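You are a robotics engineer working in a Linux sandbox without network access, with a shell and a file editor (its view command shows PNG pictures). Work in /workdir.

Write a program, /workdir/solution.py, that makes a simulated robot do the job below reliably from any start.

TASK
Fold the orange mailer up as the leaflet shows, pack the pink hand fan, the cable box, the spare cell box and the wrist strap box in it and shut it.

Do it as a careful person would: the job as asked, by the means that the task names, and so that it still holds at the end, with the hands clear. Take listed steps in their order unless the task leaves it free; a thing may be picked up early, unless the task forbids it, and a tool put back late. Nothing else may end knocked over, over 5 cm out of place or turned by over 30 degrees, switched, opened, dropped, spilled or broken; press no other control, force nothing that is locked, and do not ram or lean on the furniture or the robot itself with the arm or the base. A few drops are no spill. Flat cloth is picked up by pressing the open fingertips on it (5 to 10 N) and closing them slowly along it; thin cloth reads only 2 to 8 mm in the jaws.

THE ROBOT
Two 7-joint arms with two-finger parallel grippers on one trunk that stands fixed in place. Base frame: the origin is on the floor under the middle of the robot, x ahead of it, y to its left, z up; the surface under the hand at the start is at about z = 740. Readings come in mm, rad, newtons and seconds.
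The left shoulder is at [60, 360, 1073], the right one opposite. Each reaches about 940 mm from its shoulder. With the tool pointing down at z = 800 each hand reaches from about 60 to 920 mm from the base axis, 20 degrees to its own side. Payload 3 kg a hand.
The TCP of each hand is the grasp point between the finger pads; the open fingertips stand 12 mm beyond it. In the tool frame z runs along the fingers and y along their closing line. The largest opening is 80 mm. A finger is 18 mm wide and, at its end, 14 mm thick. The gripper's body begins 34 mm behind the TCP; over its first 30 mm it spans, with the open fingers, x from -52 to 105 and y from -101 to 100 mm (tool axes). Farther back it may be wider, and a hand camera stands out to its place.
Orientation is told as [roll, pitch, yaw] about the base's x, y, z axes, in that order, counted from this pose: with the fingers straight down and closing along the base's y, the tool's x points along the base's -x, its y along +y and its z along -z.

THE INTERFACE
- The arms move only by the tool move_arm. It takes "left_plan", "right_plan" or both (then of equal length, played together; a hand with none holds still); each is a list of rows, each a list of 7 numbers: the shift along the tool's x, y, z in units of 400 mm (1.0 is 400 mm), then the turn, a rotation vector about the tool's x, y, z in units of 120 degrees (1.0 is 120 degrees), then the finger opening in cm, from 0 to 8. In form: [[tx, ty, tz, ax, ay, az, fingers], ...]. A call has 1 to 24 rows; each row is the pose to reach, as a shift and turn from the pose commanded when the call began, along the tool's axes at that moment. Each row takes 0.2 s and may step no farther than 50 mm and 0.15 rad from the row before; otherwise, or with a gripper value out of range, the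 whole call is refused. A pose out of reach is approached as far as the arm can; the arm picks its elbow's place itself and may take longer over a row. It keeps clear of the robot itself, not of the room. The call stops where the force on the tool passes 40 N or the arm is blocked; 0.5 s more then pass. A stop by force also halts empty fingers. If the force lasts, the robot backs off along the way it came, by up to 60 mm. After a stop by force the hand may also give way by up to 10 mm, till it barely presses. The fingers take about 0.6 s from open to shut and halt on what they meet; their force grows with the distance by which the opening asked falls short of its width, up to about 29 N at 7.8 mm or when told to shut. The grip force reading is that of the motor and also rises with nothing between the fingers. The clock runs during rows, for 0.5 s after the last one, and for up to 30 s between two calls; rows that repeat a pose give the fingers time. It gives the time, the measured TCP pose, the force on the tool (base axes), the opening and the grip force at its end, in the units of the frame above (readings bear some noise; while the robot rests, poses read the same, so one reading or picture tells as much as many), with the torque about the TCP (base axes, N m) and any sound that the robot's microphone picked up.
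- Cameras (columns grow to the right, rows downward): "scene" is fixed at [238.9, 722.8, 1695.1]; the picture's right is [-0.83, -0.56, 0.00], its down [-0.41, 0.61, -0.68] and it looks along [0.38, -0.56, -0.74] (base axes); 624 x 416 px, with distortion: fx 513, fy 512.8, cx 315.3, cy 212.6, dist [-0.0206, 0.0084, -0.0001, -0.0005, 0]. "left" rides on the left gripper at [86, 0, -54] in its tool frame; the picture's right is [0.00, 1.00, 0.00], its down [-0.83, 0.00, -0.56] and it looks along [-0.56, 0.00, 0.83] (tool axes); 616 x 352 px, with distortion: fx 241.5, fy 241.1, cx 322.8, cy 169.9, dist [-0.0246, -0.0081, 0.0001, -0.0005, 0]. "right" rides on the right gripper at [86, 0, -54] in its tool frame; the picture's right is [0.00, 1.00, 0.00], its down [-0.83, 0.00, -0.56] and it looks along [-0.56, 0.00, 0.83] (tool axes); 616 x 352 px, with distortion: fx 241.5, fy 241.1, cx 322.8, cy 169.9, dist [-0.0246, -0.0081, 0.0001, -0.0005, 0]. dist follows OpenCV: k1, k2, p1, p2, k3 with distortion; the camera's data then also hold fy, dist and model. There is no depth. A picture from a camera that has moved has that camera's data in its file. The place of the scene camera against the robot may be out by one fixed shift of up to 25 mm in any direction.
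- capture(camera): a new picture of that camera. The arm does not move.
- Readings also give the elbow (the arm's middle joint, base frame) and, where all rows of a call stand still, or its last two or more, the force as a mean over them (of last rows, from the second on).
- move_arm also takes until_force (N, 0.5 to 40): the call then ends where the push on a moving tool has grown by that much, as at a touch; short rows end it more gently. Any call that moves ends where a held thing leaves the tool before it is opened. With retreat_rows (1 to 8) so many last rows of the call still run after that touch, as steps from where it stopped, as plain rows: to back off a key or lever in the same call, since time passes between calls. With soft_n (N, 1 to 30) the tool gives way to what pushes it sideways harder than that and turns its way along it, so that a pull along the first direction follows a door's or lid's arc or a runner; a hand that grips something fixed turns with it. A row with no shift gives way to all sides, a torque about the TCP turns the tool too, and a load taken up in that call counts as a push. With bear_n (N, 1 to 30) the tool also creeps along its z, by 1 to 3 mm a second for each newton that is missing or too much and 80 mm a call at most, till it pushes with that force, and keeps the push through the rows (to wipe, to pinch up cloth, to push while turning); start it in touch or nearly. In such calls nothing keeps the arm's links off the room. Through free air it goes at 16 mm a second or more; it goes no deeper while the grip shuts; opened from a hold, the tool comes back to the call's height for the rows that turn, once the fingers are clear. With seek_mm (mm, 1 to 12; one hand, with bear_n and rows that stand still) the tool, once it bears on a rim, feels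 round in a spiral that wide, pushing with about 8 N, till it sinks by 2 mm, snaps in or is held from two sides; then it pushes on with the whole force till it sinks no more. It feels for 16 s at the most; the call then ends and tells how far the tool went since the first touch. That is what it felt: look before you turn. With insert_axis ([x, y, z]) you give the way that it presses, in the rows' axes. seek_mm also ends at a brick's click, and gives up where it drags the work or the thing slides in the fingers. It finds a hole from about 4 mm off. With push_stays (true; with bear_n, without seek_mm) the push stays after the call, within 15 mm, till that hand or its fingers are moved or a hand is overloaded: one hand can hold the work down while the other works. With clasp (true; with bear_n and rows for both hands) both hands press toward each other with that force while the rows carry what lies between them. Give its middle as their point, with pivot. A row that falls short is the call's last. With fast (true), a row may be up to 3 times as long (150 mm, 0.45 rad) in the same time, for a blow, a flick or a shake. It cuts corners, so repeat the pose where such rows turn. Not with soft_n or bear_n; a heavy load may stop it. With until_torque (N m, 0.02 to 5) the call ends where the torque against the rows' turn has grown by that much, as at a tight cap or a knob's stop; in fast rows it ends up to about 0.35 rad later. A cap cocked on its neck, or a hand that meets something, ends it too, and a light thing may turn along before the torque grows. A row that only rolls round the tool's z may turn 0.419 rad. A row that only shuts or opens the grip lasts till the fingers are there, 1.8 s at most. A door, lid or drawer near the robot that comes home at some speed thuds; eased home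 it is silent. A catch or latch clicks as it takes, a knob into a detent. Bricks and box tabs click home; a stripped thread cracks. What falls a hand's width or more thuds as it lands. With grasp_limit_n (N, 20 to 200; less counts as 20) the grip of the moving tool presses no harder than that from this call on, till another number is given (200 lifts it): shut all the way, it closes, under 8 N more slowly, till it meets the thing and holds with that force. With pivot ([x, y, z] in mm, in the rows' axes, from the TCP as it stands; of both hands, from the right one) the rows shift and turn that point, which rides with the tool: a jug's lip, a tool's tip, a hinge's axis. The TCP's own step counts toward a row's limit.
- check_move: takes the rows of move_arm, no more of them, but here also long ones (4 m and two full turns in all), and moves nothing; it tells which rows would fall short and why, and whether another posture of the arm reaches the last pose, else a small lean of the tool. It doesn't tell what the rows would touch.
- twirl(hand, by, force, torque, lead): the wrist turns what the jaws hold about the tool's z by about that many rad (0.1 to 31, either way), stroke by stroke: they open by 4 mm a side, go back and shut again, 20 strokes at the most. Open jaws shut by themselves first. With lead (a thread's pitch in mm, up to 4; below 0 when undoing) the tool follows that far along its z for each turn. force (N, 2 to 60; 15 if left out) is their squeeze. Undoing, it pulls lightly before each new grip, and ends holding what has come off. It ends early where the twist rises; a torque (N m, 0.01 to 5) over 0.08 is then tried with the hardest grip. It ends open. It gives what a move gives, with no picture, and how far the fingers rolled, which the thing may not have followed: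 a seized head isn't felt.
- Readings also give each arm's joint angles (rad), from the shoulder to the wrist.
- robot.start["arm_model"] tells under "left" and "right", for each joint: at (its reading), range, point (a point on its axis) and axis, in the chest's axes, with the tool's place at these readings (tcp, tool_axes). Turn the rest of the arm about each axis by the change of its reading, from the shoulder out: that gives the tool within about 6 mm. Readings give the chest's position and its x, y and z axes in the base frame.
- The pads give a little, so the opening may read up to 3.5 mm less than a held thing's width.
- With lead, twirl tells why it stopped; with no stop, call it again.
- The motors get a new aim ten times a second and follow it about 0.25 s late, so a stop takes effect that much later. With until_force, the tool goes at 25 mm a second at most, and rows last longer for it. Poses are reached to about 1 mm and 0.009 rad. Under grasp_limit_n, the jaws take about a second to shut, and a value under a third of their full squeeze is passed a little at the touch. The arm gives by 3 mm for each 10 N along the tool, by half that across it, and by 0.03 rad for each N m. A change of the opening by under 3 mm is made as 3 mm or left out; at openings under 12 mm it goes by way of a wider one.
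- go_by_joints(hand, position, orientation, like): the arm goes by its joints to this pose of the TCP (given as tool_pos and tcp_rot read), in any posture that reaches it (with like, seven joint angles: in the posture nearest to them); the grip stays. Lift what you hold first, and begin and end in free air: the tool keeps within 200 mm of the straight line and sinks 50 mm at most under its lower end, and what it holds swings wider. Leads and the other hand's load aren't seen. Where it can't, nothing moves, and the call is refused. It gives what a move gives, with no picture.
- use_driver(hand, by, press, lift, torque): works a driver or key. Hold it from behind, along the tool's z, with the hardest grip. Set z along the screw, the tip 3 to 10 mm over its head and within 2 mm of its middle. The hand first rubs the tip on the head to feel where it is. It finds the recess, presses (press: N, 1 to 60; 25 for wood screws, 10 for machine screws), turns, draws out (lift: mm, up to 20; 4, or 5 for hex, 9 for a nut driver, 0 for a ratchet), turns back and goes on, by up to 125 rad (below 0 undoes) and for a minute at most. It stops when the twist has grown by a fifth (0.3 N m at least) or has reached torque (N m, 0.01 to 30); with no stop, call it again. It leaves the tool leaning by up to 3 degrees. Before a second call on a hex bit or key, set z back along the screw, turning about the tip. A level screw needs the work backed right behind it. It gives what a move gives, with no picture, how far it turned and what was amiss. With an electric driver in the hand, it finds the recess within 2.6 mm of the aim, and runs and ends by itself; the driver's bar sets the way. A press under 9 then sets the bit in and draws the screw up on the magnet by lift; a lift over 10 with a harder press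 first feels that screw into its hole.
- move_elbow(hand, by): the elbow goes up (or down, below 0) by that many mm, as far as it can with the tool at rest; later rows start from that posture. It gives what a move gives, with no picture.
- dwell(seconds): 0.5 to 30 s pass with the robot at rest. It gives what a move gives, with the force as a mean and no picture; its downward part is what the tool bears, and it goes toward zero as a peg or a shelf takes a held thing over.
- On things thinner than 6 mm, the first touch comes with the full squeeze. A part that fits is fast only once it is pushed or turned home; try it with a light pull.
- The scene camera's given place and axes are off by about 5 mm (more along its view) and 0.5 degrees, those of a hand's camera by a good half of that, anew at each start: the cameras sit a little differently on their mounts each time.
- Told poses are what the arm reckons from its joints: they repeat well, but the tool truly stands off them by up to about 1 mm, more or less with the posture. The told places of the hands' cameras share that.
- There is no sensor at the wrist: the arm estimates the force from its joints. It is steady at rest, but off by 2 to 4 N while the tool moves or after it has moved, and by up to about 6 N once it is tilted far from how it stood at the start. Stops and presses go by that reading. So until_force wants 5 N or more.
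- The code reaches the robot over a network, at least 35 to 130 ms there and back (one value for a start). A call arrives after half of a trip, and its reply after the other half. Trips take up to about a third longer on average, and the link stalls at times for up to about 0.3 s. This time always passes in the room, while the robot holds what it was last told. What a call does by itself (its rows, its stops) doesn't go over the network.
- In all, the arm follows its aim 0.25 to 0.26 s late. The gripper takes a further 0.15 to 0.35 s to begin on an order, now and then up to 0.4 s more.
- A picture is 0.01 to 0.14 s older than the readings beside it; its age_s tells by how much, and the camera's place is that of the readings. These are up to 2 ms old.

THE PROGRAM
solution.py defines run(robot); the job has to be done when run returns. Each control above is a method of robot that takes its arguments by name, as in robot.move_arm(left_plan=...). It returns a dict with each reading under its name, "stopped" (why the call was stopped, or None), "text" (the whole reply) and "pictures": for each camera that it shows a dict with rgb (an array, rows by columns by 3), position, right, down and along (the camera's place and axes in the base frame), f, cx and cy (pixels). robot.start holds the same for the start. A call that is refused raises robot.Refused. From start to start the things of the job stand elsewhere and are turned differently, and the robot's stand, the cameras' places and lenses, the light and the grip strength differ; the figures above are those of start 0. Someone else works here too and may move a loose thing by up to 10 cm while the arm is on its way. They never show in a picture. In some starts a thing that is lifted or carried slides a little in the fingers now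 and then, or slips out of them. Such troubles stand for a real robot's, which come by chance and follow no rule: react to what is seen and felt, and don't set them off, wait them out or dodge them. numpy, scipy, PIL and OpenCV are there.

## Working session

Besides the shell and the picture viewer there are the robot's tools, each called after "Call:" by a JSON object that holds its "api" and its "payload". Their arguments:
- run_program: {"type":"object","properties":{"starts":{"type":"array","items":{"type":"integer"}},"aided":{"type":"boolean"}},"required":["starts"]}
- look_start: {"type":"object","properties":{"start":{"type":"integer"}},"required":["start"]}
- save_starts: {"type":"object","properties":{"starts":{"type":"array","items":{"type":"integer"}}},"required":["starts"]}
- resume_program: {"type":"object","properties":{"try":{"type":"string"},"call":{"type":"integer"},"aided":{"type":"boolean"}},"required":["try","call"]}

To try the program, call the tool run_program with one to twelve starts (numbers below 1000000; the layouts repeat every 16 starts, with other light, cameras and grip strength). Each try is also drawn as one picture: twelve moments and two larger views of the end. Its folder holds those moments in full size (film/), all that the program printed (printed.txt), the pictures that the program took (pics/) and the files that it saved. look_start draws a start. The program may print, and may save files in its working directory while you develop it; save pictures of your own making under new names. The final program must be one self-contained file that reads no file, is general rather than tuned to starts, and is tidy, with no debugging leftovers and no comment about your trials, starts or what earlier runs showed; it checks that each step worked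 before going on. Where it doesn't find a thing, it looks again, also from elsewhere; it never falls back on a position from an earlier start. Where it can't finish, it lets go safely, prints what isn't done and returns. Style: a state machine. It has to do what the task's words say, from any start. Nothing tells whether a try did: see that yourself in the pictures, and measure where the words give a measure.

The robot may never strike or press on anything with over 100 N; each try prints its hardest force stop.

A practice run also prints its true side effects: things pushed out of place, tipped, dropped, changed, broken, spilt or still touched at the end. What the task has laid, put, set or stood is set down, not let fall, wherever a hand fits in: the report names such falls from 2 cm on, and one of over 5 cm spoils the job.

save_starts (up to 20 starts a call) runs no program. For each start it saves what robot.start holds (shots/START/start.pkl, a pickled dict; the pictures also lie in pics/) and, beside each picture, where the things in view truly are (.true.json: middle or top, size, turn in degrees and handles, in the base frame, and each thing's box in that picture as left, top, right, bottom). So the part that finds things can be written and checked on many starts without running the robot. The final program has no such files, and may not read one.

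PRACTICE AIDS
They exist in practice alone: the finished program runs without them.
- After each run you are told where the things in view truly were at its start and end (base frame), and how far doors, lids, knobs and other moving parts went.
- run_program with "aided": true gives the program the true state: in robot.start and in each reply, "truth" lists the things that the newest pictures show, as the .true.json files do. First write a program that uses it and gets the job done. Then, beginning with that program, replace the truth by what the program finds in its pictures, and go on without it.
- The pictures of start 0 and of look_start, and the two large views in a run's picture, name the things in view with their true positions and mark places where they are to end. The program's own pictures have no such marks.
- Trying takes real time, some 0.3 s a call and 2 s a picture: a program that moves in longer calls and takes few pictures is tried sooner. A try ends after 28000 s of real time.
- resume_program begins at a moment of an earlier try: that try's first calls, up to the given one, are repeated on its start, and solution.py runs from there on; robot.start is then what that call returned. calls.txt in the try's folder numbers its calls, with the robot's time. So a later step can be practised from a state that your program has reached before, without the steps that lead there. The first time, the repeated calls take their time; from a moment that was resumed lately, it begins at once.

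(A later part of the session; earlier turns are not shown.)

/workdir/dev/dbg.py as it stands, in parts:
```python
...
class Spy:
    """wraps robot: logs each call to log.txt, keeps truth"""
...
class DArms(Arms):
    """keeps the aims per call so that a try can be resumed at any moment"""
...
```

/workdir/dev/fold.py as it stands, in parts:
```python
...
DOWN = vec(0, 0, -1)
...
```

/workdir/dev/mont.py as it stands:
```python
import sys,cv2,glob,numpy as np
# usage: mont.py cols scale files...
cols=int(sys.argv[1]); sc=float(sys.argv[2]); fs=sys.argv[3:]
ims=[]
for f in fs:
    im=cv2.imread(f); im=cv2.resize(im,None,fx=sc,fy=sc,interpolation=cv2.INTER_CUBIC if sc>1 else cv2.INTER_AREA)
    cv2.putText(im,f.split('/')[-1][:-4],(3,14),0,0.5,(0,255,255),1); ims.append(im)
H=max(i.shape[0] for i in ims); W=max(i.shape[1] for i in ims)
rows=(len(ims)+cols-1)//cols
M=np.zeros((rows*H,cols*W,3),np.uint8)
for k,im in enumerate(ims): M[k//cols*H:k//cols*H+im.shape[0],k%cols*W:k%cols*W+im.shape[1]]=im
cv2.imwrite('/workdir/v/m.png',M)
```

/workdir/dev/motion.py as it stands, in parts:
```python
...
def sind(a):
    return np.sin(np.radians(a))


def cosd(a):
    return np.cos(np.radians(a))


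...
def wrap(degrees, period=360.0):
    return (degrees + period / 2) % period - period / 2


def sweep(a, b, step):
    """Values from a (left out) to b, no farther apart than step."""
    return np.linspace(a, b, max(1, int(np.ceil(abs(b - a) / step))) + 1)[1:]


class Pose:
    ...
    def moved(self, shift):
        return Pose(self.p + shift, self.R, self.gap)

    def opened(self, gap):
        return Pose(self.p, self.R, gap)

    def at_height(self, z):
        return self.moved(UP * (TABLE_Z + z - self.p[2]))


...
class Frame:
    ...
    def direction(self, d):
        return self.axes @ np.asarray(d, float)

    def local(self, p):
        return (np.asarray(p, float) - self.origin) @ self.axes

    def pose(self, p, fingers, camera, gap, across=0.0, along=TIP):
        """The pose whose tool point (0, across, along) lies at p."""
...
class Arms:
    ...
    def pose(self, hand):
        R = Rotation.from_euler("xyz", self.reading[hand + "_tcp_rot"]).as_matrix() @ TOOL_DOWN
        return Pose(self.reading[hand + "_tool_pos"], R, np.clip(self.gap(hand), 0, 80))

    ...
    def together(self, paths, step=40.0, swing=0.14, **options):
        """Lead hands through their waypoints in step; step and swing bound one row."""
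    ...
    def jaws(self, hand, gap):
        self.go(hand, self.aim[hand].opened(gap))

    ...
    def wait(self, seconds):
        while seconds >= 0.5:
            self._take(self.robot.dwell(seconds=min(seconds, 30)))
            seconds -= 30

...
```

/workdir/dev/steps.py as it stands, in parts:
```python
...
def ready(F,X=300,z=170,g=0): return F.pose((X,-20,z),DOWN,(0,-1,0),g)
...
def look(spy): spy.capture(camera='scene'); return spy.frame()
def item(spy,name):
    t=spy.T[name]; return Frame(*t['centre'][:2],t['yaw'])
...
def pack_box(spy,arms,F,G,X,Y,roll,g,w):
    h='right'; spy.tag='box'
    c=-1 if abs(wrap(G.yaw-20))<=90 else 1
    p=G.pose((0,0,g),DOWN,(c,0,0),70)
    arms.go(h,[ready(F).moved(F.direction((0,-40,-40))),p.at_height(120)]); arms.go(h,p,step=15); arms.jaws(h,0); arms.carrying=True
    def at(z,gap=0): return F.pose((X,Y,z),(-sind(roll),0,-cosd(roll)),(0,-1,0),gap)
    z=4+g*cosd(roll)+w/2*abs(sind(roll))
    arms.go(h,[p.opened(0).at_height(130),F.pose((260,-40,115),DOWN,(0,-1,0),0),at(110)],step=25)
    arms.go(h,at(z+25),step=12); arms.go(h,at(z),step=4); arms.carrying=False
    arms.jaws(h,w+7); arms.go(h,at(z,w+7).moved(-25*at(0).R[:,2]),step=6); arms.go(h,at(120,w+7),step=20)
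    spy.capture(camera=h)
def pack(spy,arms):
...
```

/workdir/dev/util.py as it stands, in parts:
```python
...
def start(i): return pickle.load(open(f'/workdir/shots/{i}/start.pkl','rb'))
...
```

```bash
cd /workdir; dev/l | cut -c1-160; python3 dev/mont.py 2 1.1 $(ls runs/049_start1/pics/*right.png | tail -6 | sed -n '1,2p;5,6p')
```

```text
runs/049_start1
0  l[-300.9,-19.5,181.7]F[0,0,-1]g0 r[300.1,-18.5,182.1]F[-1,1,0]g0 M[503,10,741]-90t0 Lbe=90 Lin=90 Lout=90 Ltop=89 Lw=-3 Rbe=90 Rin=92 Rout=90 Rtop=88 !taken
2 fan l[-354.4,-46.3,129.6]F[0,0,-1]g60 
3  l[-354.1,-45.7,42.4]F[-1,0,0]g60 
4  l[-354.2,-45.8,42.4]F[-1,0,0]g21 
5  l[-195.8,-57.3,149.8]F[1,1,-3]g21 F=90
6  l[-13.4,-25.5,141.7]F[0,0,-2]g21 B=89 tuck=4
7  l[-13.6,-23.8,101.8]F[1,1,-1]g21 
8  l[-14.0,-23.7,76.7]F[0,1,-1]g21  lJ1=2.77
9  l[-14.0,-23.7,67.0]F[0,0,-2]g21  lJ1=2.75
10  l[-13.9,-24.2,59.9]F[0,1,-2]g21  lJ1=2.76
11  l[-14.0,-23.2,60.0]F[0,1,-1]g26 M[502,10,741]-90t0  lJ1=2.76
12  l[-14.0,-23.2,60.0]F[0,1,-1]g26 r[300.4,-17.4,182.1]F[-1,0,1]g0  lJ1=2.76
13  l[-14.2,-23.3,81.2]F[-1,0,-1]g26 
14  l[-301.6,-19.3,181.5]F[0,0,0]g0 
16  r[-14.3,-50.8,130.6]F[0,1,1]g50  rJ1=2.77
18  r[-14.6,-51.3,47.4]F[0,0,1]g50  rJ1=2.83
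19  r[-14.4,12.3,47.3]F[-1,-1,1]g50  rJ1=2.83
20  r[-13.9,-9.4,141.5]F[-1,0,-1]g50 
21  cap Lfe=90
22 box r[372.7,100.3,119.0]F[-1,0,1]g70 Rfe=90
23  r[373.2,100.4,19.5]F[-1,0,0]g70 
24  r[373.1,100.4,19.6]F[-1,0,0]g23 
25  r[-12.0,-23.3,121.8]F[0,0,1]g23 
26  r[-60.7,-21.1,120.4]F[0,0,-1]g23 
27  r[-61.3,-21.0,51.4]F[-1,1,0]g23 
28  r[-61.5,-20.7,26.5]F[-1,-1,0]g23  rJ1=2.76
29  r[-61.4,-20.5,26.7]F[-1,0,0]g32  rJ1=2.76
30  r[-51.8,-20.3,50.4]F[0,1,-1]g32 
31  r[-60.9,-20.5,130.9]F[0,1,0]g32 
33 box r[338.4,-62.4,119.6]F[-1,1,0]g70 
34  r[338.3,-62.4,20.2]F[0,0,2]g70 
35  r[338.6,-62.5,20.4]F[-1,0,2]g30  !heard: crack
36  r[-9.9,-23.7,121.1]F[0,0,-1]g30 
37  r[-10.2,-23.7,51.8]F[0,1,1]g30 
38  r[-10.2,-23.8,26.8]F[-1,0,0]g30 
39  r[-10.2,-23.8,26.9]F[-1,1,1]g43 
40  r[-5.1,-23.6,51.4]F[0,-1,-1]g43 
41  r[-9.6,-23.4,132.0]F[0,1,-1]g43 
43 box r[215.7,309.0,119.8]F[0,0,0]g70  rJ1=2.76
44  r[216.0,308.3,18.2]F[-1,-1,1]g70  rJ1=2.80
45  r[215.9,308.3,18.6]F[-1,-1,1]g28  rJ1=2.80 !heard: crack
46  r[126.4,118.3,125.4]F[2,2,4]g26 M[437,16,741]-123t0 B=91 lid=13
47  r[89.9,73.2,122.6]F[3,0,5]g26 M[442,78,741]-114t0 Rw=-1 lid=41
48  r[88.5,71.8,120.7]F[3,-2,7]g26 M[442,79,741]-114t0 lid=42 !stops so far: 1,the hardest at 52 N  !stopped in row 3 (right hand): the force on the tool passed
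```

View /workdir/v/m.png

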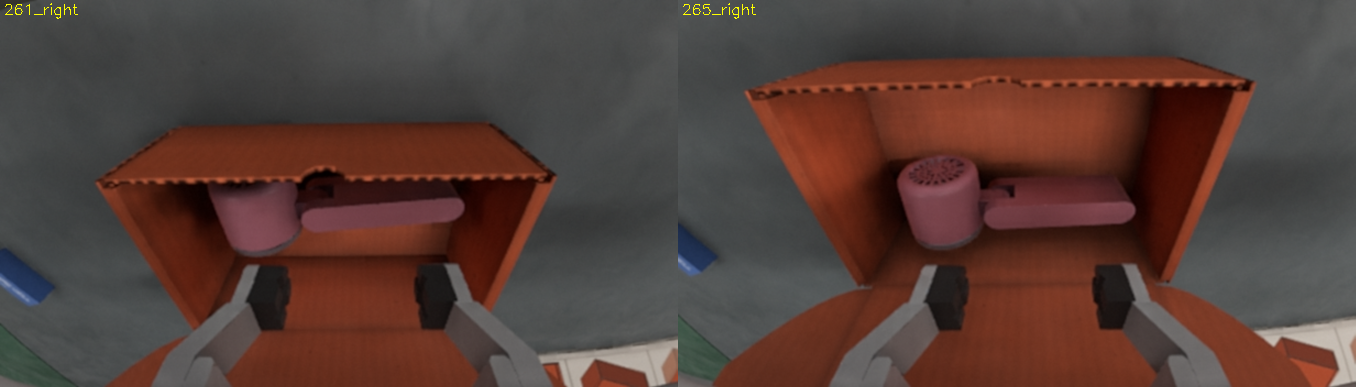

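```bash
cd /workdir
cat > solution.py <<'E'
import sys
sys.path.insert(0,'/workdir/dev')
from steps import *
def run(robot):
    spy=Spy(robot); arms=DArms(spy); h='right'
    try:
        for n,w,mode in (('cable box',36,'pos'),('wrist strap box',34,'pos'),('wrist strap box',34,'lim'),('cable box',36,'lim'),('spare cell box',24,'pos')):
            G=item(spy,n); c=-1 if abs(wrap(G.yaw-20))<=90 else 1
            p=G.pose((0,0,7),DOWN,(c,0,0),60)
            arms.go(h,p.at_height(70),grasp_limit_n=200); arms.go(h,p,step=15)
            if mode=='pos':
                for d in (0,1,2,3):
                    arms.jaws(h,w+6); arms.jaws(h,w-d); a=(arms.gap(h),arms.reading['right_grasp_force'])
                    arms.go(h,[arms.aim[h].moved(UP*8)]*2); print(n,d,a,arms.gap(h),arms.reading['right_grasp_force'],spy.T[n]['centre'][2]); arms.go(h,p.opened(w-d),step=4)
            else:
                arms.go(h,p.opened(0),grasp_limit_n=20); a=(arms.gap(h),arms.reading['right_grasp_force']); arms.wait(3); print(n,'lim',a,arms.gap(h),arms.reading['right_grasp_force'])
            arms.jaws(h,60); arms.go(h,p.at_height(70))
    except StepFailed as e: print(e)
E
```

```text
(no output)
```

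Call:
{"api": "run_program", "payload": {"starts": [0], "aided": true}}

```text
start 0: the program ran to its end; ended at 91 s after 72 calls; force stops 0; side effects: none; picture: runs/050_start0/film.png
truly, at the start (base frame, mm): orange mailer middle [472.0, -23.0, 741.0], turned -72.0 degrees; pink hand fan middle [521.0, 294.0, 765.0], turned -18.0 degrees; orange mailer inside top [476.0, -22.0, 743.0], turned -72.0 degrees; cable box middle [686.0, -324.0, 750.0], turned 23.0 degrees; spare cell box middle [523.0, -380.0, 752.0], turned 20.0 degrees; wrist strap box middle [377.0, -296.0, 749.0], turned 16.0 degrees; orange mailer left outer wall middle [425.0, 120.0, 741.0], turned to 0.0 degrees (shut 90.0, open 0.0); orange mailer left front ear middle [328.0, 77.0, 741.0], turned to -0.0 degrees (shut 90.0, open 0.0); orange mailer right inner wall middle [546.0, -244.0, 741.0], turned to 0.0 degrees (shut 90.0, open 0.0); orange mailer left wall top middle [412.0, 159.0, 741.0], turned to 0.0 degrees (shut 90.0, open 0.0); orange mailer front wall middle [371.0, -57.0, 741.0], turned to 0.0 degrees (shut 90.0, open 0.0); orange mailer left inner wall middle [399.0, 197.0, 741.0], turned to 0.0 degrees (shut 90.0, open 0.0); orange mailer right wall top middle [533.0, -205.0, 741.0], turned to 0.0 degrees (shut 90.0, open 0.0); orange mailer left back ear middle [527.0, 144.0, 741.0], turned to 0.0 degrees (shut 90.0, open 0.0); orange mailer back wall middle [574.0, 10.0, 741.0], turned to -0.0 degrees (shut 90.0, open 0.0); orange mailer right outer wall middle [520.0, -167.0, 741.0], turned to -0.0 degrees (shut 90.0, open 0.0)
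truly, at the end (base frame, mm): orange mailer middle [472.0, -23.0, 741.0], turned -72.0 degrees; pink hand fan middle [521.0, 294.0, 765.0], turned -18.0 degrees; orange mailer inside top [476.0, -22.0, 743.0], turned -72.0 degrees; cable box middle [686.0, -324.0, 750.0], turned 23.0 degrees; spare cell box middle [523.0, -380.0, 752.0], turned 20.0 degrees; wrist strap box middle [377.0, -296.0, 749.0], turned 16.0 degrees; orange mailer right inner wall middle [546.0, -244.0, 741.0], turned to 0.0 degrees (shut 90.0, open 0.0); orange mailer right wall top middle [533.0, -205.0, 741.0], turned to 0.0 degrees (shut 90.0, open 0.0); orange mailer right outer wall middle [520.0, -167.0, 741.0], turned to -0.0 degrees (shut 90.0, open 0.0); orange mailer right front ear middle [417.0, -191.0, 741.0], turned to -0.0 degrees (shut 90.0, open 0.0); orange mailer right back ear middle [617.0, -124.0, 741.0], turned to 0.0 degrees (shut 90.0, open 0.0); orange mailer left outer wall middle [425.0, 120.0, 741.0], turned to 0.0 degrees (shut 90.0, open 0.0); orange mailer left front ear middle [328.0, 77.0, 741.0], turned to -0.0 degrees (shut 90.0, open 0.0); orange mailer left wall top middle [412.0, 159.0, 741.0], turned to 0.0 degrees (shut 90.0, open 0.0); orange mailer front wall middle [371.0, -57.0, 741.0], turned to 0.0 degrees (shut 90.0, open 0.0); orange mailer left inner wall middle [399.0, 197.0, 741.0], turned to 0.0 degrees (shut 90.0, open 0.0)
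truly, parts that move: orange mailer left outer wall turns from 90 (shut) to 0 (open) degrees: 0 at the start, 0 to 0 on the way, 0 at the end; orange mailer left front ear turns from 90 (shut) to 0 (open) degrees: -0 at the start, -0 to -0 on the way, -0 at the end; orange mailer right inner wall turns from 90 (shut) to 0 (open) degrees: 0 at the start, 0 to 0 on the way, 0 at the end; orange mailer left wall top turns from 90 (shut) to 0 (open) degrees: 0 at the start, 0 to 0 on the way, 0 at the end; orange mailer front wall turns from 90 (shut) to 0 (open) degrees: 0 at the start, 0 to 0 on the way, 0 at the end; orange mailer left inner wall turns from 90 (shut) to 0 (open) degrees: 0 at the start, 0 to 0 on the way, 0 at the end; orange mailer right wall top turns from 90 (shut) to 0 (open) degrees: 0 at the start, 0 to 0 on the way, 0 at the end; orange mailer left back ear turns from 90 (shut) to 0 (open) degrees: 0 at the start, 0 to 0 on the way, 0 at the end
cable box 0 (36.1, 0.0) 36.1 0.0 750.0
cable box 1 (35.8, 1.8) 35.8 2.3 758.0
cable box 2 (35.6, 5.2) 35.6 4.9 758.0
cable box 3 (35.3, 9.2) 35.3 8.6 758.0
wrist strap box 0 (34.4, 0.0) 34.4 0.2 749.0
wrist strap box 1 (33.6, 3.4) 33.6 3.2 757.0
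wrist strap box 2 (33.6, 5.5) 33.6 5.3 757.0
wrist strap box 3 (33.3, 8.5) 33.3 8.6 757.0
wrist strap box lim (32.8, 18.4) 32.8 17.6
cable box lim (35.0, 17.5) 35.0 17.7
spare cell box 0 (24.1, 0.3) 24.1 0.0 752.0
spare cell box 1 (23.5, 20.5) 23.5 17.1 760.0
spare cell box 2 (23.5, 17.7) 23.5 17.7 760.0
spare cell box 3 (23.5, 17.7) 23.5 17.1 760.0
```

```bash
cd /workdir; dev/l | grep '!' | cut -c1-160
```

```text
(no output)
```

```bash
cd /workdir
python3 - <<'E'
s=open('dev/steps.py').read()
s=s.replace("arms.go(h,p,step=15); arms.jaws(h,0); arms.carrying=True\n    def at(z,gap=0)","arms.go(h,p,step=15); arms.jaws(h,w-3); arms.carrying=True\n    def at(z,gap=w-3)")
s=s.replace("[p.opened(0).at_height(130),F.pose((260,-40,115),DOWN,(0,-1,0),0),at(110)]","[p.opened(w-3).at_height(130),F.pose((330,F.local(p.p)[1],115),DOWN,(0,-1,0),w-3),F.pose((330,-40,115),DOWN,(0,-1,0),w-3),at(110)]")
s=s.replace("[ready(F).moved(F.direction((0,-40,-40))),p.at_height(120)]","[ready(F).moved(F.direction((30,-40,-40))),F.pose((330,F.local(p.p)[1],115),DOWN,(0,-1,0),70),p.at_height(120)]")
s+='''
def wing(spy,arms,F):
    w,h=F.worker,F.helper; spy.tag='wing'
    hold=F.pose((-2,-81,76.5-46),DOWN,(0,-1,0),80)
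    def at(a,back=0):
        X,Y=102.3+48*cosd(a)+1.5*sind(a),69-48*sind(a)+1.5*cosd(a)+back+np.interp(a,[80,100],[14,0])
        gap=max(0,73-Y)
        return F.pose((X,Y+gap/2,157),(-sind(78),0,-cosd(78)),(0,0,-1),gap)
    out=F.direction((1,0,0))
    arms.together({h:[ready(F.on(-F.side)).moved(F.direction((0,-70,-50))),hold.moved(UP*75+F.direction((0,-6,0))),hold.moved(UP*15+F.direction((0,-3,0)))],w:[F.pose((280,0,170),DOWN,(1,0,0),0),at(0,18).moved(out*50),at(0,18)]})
    arms.press(h,hold,10)
    for a0,a1 in ((-5,45),(45,90),(90,146)): arms.go(w,[at(a) for a in sweep(a0,a1,7)])
    spy.capture(camera='scene'); arms.wait(10)
    arms.go(w,[at(a) for a in sweep(146,100,10)]+[at(100).moved(out*100)])
    arms.together({w:[F.pose((280,0,170),DOWN,(1,0,0),0),ready(F)],h:[hold.moved(UP*75+F.direction((0,-6,0))),ready(F.on(-F.side)).moved(F.direction((0,-70,-50)))]})
def shut(spy,arms,F):
    w,h=F.worker,F.helper; spy.tag='shut'
    hold=F.pose((-110+9*cosd(45)*-1+12.7,0,78.2+9*sind(45)),(sind(45),0,-cosd(45)),(-1,0,0),80)
    def press(a,down):
        lam=np.interp(a,[4,20,90,120],[0,4,4,0]); lean=np.interp(a,[60,90,122],[0,12,34])
        T=(0,69-134.7*sind(lam)-66.5*sind(lam+a),76.5+134.7*cosd(lam)+66.5*cosd(lam+a)-down)
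        return F.pose(T,(0,sind(lean),-cosd(lean)),(1,0,0),80,across=np.interp(a,[4,40],[25,34]),along=-34)
    def down(a): return np.interp(a,[4,20,60],[3,6,1])
    arms.together({h:[hold.moved(UP*40+F.direction((-60,0,0))),hold.moved(UP*25)],w:[F.pose((280,60,310),DOWN,(1,0,0),80),press(4,-70)]})
    arms.press(h,hold,11)
    arms.go(w,press(4,-4),step=12)
    for a0,a1,st in ((3,20,2),(20,60,4),(60,122,6)): arms.go(w,[press(a,down(a)) for a in sweep(a0,a1,st)])
    spy.capture(camera='scene'); arms.wait(5)
    def vee(al,d):
        return F.pose((0,69-134.7*cosd(al)+(d*cosd(al)+1.5)/sind(al)-40,76.5+134.7*sind(al)-d),DOWN,(1,0,0),80)
    arms.go(w,[press(a,0) for a in sweep(122,62,10)])
    spy.capture(camera='scene'); spy.tag='vee'
    for a0,a1 in ((92,76),(76,60),(60,36)): arms.go(w,[vee(a,15) for a in sweep(a0,a1,3)]); spy.capture(camera=w)
    arms.go(w,[vee(36,d) for d in sweep(15,43,3)]); spy.capture(camera=w)
    for al,d in ((31,41),(27,36),(22,29)): arms.go(w,vee(al,d),step=2); spy.capture(camera=w)
    def top(Y,z,g): return F.pose((0,Y,z),DOWN,(1,0,0),g)
    arms.go(w,[top(-45,104,80),top(-45,82,80)],step=3); spy.capture(camera=w)
    arms.go(w,[top(-45,120,80),top(-45,120,0)]); spy.capture(camera='scene')
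    arms.go(w,top(-45,90,0),step=6); arms.go(w,top(-45,73,0),step=2); arms.wait(3)
    arms.together({w:[top(-45,140,0),ready(F)],h:[hold.moved(UP*40+F.direction((-30,0,0))),ready(F.on(-1))]})
    arms.wait(3); spy.capture(camera='scene')
'''
open('dev/steps.py','w').write(s)
E
cat > solution.py <<'E'
import sys
sys.path.insert(0,'/workdir/dev')
from steps import *
def run(robot):
    spy=Spy(robot); arms=DArms(spy,'047_start1',198)
    try:
        print([np.round(robot.start[h+'_joint angles'],2).tolist() for h in HANDS])
        pack(spy,arms)
        wing(spy,arms,look(spy).on(-1)); wing(spy,arms,look(spy)); shut(spy,arms,look(spy))
    except StepFailed as e: print(e)
E
```

```text
(no output)
```

Call:
{"api": "resume_program", "payload": {"try": "047_start1", "call": 198, "aided": true}}

```text
start 1: the program ran to its end; ended at 633 s after 98 calls; force stops 1, the hardest at 50 N; side effects: sample box lid is still touched; sample box flap is still touched; sample box left dust is still touched; sample box left side is still touched; sample box left roll is still touched; picture: runs/051_start1/film.png
truly, at the start (base frame, mm): orange mailer middle [543.0, -7.0, 741.0], turned -86.0 degrees; pink hand fan middle [473.0, 368.0, 765.0], turned 31.0 degrees; orange mailer inside top [547.0, -7.0, 743.0], turned -86.0 degrees; cable box middle [439.0, -328.0, 750.0], turned -8.0 degrees; spare cell box middle [602.0, -362.0, 752.0], turned 18.0 degrees; wrist strap box middle [810.0, -205.0, 749.0], turned 50.0 degrees; orange mailer left outer wall middle [534.0, 144.0, 741.0], turned to 0.0 degrees (shut 90.0, open 0.0); orange mailer left back ear middle [639.0, 141.0, 741.0], turned to 0.0 degrees (shut 90.0, open 0.0); orange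 mailer left wall top middle [531.0, 185.0, 741.0], turned to 0.0 degrees (shut 90.0, open 0.0); orange mailer left inner wall middle [529.0, 225.0, 741.0], turned to 0.0 degrees (shut 90.0, open 0.0); orange mailer left front ear middle [429.0, 128.0, 741.0], turned to -0.0 degrees (shut 90.0, open 0.0); orange mailer left lid wing middle [747.0, 136.0, 741.0], turned to 0.0 degrees (shut 90.0, open 0.0); orange mailer back wall middle [649.0, 0.0, 741.0], turned to -0.0 degrees (shut 90.0, open 0.0); orange mailer front wall middle [437.0, -13.0, 741.0], turned to 0.0 degrees (shut 90.0, open 0.0); orange mailer lid middle [754.0, 6.0, 741.0], turned to -0.0 degrees (shut 90.0, open 0.0); orange mailer right inner wall middle [557.0, -239.0, 741.0], turned to 0.0 degrees (shut 90.0, open 0.0)
truly, at the end (base frame, mm): orange mailer middle [502.0, 10.0, 742.0], turned -90.0 degrees; pink hand fan middle [531.0, 15.0, 768.0], turned -90.0 degrees; orange mailer inside top [506.0, 10.0, 743.0], turned -90.0 degrees; spare cell box middle [483.0, 75.0, 755.0], turned 0.0 degrees; orange mailer tuck flap middle [444.0, 10.0, 902.0], turned to 56.6 degrees (shut 90.0, open 0.0); orange mailer left wall top middle [503.0, 120.0, 817.0], turned to 89.0 degrees (shut 90.0, open 0.0); orange mailer left lid wing middle [506.0, 110.0, 843.0], turned to 93.5 degrees (shut 90.0, open 0.0); orange mailer left outer wall middle [503.0, 123.0, 779.0], turned to 90.0 degrees (shut 90.0, open 0.0); orange mailer lid middle [526.0, 10.0, 863.0], turned to 48.5 degrees (shut 90.0, open 0.0); orange mailer front wall middle [433.0, 10.0, 779.0], turned to 89.5 degrees (shut 90.0, open 0.0); orange mailer right lid wing middle [505.0, -93.0, 843.0], turned to 88.4 degrees (shut 90.0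, open 0.0); orange mailer back wall middle [573.0, 9.0, 779.0], turned to 87.7 degrees (shut 90.0, open 0.0); orange mailer right wall top middle [502.0, -100.0, 817.0], turned to 87.5 degrees (shut 90.0, open 0.0); orange mailer right inner wall middle [502.0, -97.0, 780.0], turned to 92.0 degrees (shut 90.0, open 0.0); orange mailer right outer wall middle [502.0, -104.0, 779.0], turned to 89.6 degrees (shut 90.0, open 0.0); orange mailer right back ear middle [541.0, -101.0, 779.0], turned to 89.6 degrees (shut 90.0, open 0.0)
truly, parts that move: orange mailer left outer wall turns from 90 (shut) to 0 (open) degrees: 0 at the start, 0 to 90 on the way, 90 at the end; orange mailer left back ear turns from 90 (shut) to 0 (open) degrees: 0 at the start, 0 to 89.6 on the way, 89.6 at the end; orange mailer left wall top turns from 90 (shut) to 0 (open) degrees: 0 at the start, 0 to 89.2 on the way, 89 at the end; orange mailer left inner wall turns from 90 (shut) to 0 (open) degrees: 0 at the start, 0 to 90.4 on the way, 90.4 at the end; orange mailer left front ear turns from 90 (shut) to 0 (open) degrees: -0 at the start, -0 to -0 on the way, -0 at the end; orange mailer left lid wing turns from 90 (shut) to 0 (open) degrees: 0 at the start, -2.6 to 144.1 on the way, 93.5 at the end; orange mailer back wall turns from 90 (shut) to 0 (open) degrees: -0 at the start, -0 to 91 on the way, 87.7 at the end; orange mailer front wall turns from 90 (shut) to 0 (open) degrees: 0 at the start, 0 to 90.9 on the way, 89.5 at the end
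[[1.54, -0.74, -1.47, 2.55, -0.96, 0.96, 0.8], [1.6, -0.74, -1.48, 2.54, -0.96, 0.96, 0.84]]
fan [ -3. -23.  28.] -88.0 4
fan [-5. 27. 28.] -90.0 4
pink hand fan [-5. 28. 28.] -89.0 4
spare cell box [-65. -20.  15.] 1.0 0
cable box [-15. -23.  13.] 0.0 0
wrist strap box [ 50. -29.  12.] 0.0 0
stopped in row 4 (right hand): the force on the tool passed its limit at 50 N (the readings are from after the stop); the commanded pose is now the measured one
```

```bash
cd /workdir; dev/l | sed -n '44,$p' | cut -c1-190
```

```text
47  r[330.6,10.4,126.9]F[0,0,1]g33 
48  r[44.7,-29.0,121.2]F[-1,1,1]g33 
49  r[44.1,-28.9,51.5]F[-1,1,1]g33  rJ1=2.82
50  r[44.7,-28.9,26.5]F[-1,0,0]g33  rJ1=2.82
51  r[44.8,-28.9,26.5]F[-1,0,1]g41  rJ1=2.82
52  r[37.1,-28.4,50.8]F[0,1,0]g41  rJ1=2.81
53  r[44.8,-28.8,131.2]F[-1,0,0]g41 
55  r[0.5,-9.3,151.7]F[-1,0,0]g80 
57  r[301.2,-19.9,182.3]F[-1,0,1]g0 
59 wing l[-163.8,102.8,158.8]F[0,0,1]g0 r[2.5,-83.9,56.5]F[-1,0,0]g80 
60  r[2.8,-80.6,48.1]F[-1,0,2]g80 
61  r[2.7,-81.9,42.1]F[0,1,26]g80 
62  l[-152.0,61.8,159.5]F[-3,2,-1]g23 M[503,10,743]-90t1 B=91 Lw=26 lid=6
63  l[-117.8,51.0,158.9]F[-3,3,-1]g44 M[503,10,744]-90t2 Lw=89 lid=5
64  l[-76.2,57.1,159.7]F[-1,0,2]g32 M[503,10,741]-90t0 B=90 Lw=144 lid=-2
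66  l[-76.2,56.6,160.2]F[-1,1,1]g32 r[2.8,-82.4,41.9]F[0,1,26]g80 
67  l[-208.2,46.7,159.7]F[1,1,1]g51 Lw=82
68  l[-301.4,-20.2,181.4]F[0,0,-1]g0 r[301.2,-89.3,132.0]F[-1,0,-1]g0 
70 wing l[-2.0,-83.7,57.6]F[0,-1,1]g80 r[162.7,103.4,158.8]F[0,0,-1]g0 
71  l[-2.1,-80.9,48.3]F[0,-2,1]g80 
72  l[-2.5,-80.4,41.9]F[2,1,21]g80 
73  r[151.4,62.2,159.4]F[3,1,-1]g23 M[503,10,741]-90t1 B=91 Rw=30
74  r[117.3,50.9,158.6]F[3,2,-1]g45 M[503,10,743]-90t2 F=91 Rw=90 lid=6
75  r[76.1,57.3,159.3]F[2,1,0]g32 M[503,10,741]-90t0 F=90 Rw=144 lid=-2 HH14:pilot/body
77  l[-2.5,-80.9,42.0]F[1,0,23]g80 r[75.6,57.3,159.5]F[1,1,0]g32 
78  r[207.4,47.5,159.6]F[-2,0,-1]g53 B=90 Rw=86 HH15:pilot/body
79  l[-299.9,-90.7,130.9]F[0,-1,0]g0 r[300.1,-19.1,181.7]F[-2,0,0]g0 
80  cap lid=-0
81 shut l[-114.7,-0.2,118.4]F[-2,0,3]g80 r[-1.6,89.7,312.7]F[-2,0,1]g79 M[503,9,741]-90t0 Lw=105 lid=1 rJ1=2.82
82  l[-113.8,-0.2,98.7]F[-1,-1,2]g80 
83  l[-114.5,-0.2,92.6]F[6,7,33]g80 Lw=102
84  r[-0.2,89.4,247.0]F[-1,0,0]g79 Lw=101 rJ1=2.81
85  r[-0.3,62.0,233.2]F[2,1,5]g79 lid=-2 tuck=39 rJ1=2.76
86  r[-0.5,33.7,206.0]F[1,-1,4]g79 lid=0 tuck=66 rJ1=2.74
87  r[-1.3,56.4,171.7]F[4,-10,15]g79 B=85 lid=4 tuck=114 rJ1=2.77
89  l[-115.0,-0.6,92.5]F[4,6,30]g80 r[-1.5,56.9,171.8]F[3,-10,15]g79  rJ1=2.77
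90  r[-0.6,33.9,204.6]F[0,1,0]g79 B=88 Lw=99 lid=2 tuck=67
92 vee r[0.2,2.2,204.1]F[-1,3,2]g80 B=90 Lw=104 lid=13 tuck=65
94  r[-0.6,-26.4,191.4]F[-1,3,2]g80 Lw=108 lid=28
96  r[-0.7,-57.1,162.7]F[9,-5,27]g81 B=89 Lw=100 Rw=88 lid=49 tuck=52
98  r[-0.4,-52.4,163.7]F[2,-3,10]g80 M[502,10,741]-90t0 B=88 Lw=92 tuck=57 !stops so far: 1,the hardest at 50 N  !stopped in row 4 (right hand): the force on the tool passed its limit at 50 
```

```bash
cd /workdir; ls; ls dev; cat solution.py
```

```text
dev
pics
runs
shots
solution.py
start0
v
__pycache__
dbg.py
exp_ears.py
exp_full.py
exp_full2.py
fold.py
fold_old.py
l
lay.py
lib0.py
mont.py
motion.py
shape.py
steps.py
util.py
import sys
sys.path.insert(0,'/workdir/dev')
from steps import *
def run(robot):
    spy=Spy(robot); arms=DArms(spy,'047_start1',198)
    try:
        print([np.round(robot.start[h+'_joint angles'],2).tolist() for h in HANDS])
        pack(spy,arms)
        wing(spy,arms,look(spy).on(-1)); wing(spy,arms,look(spy)); shut(spy,arms,look(spy))
    except StepFailed as e: print(e)
```

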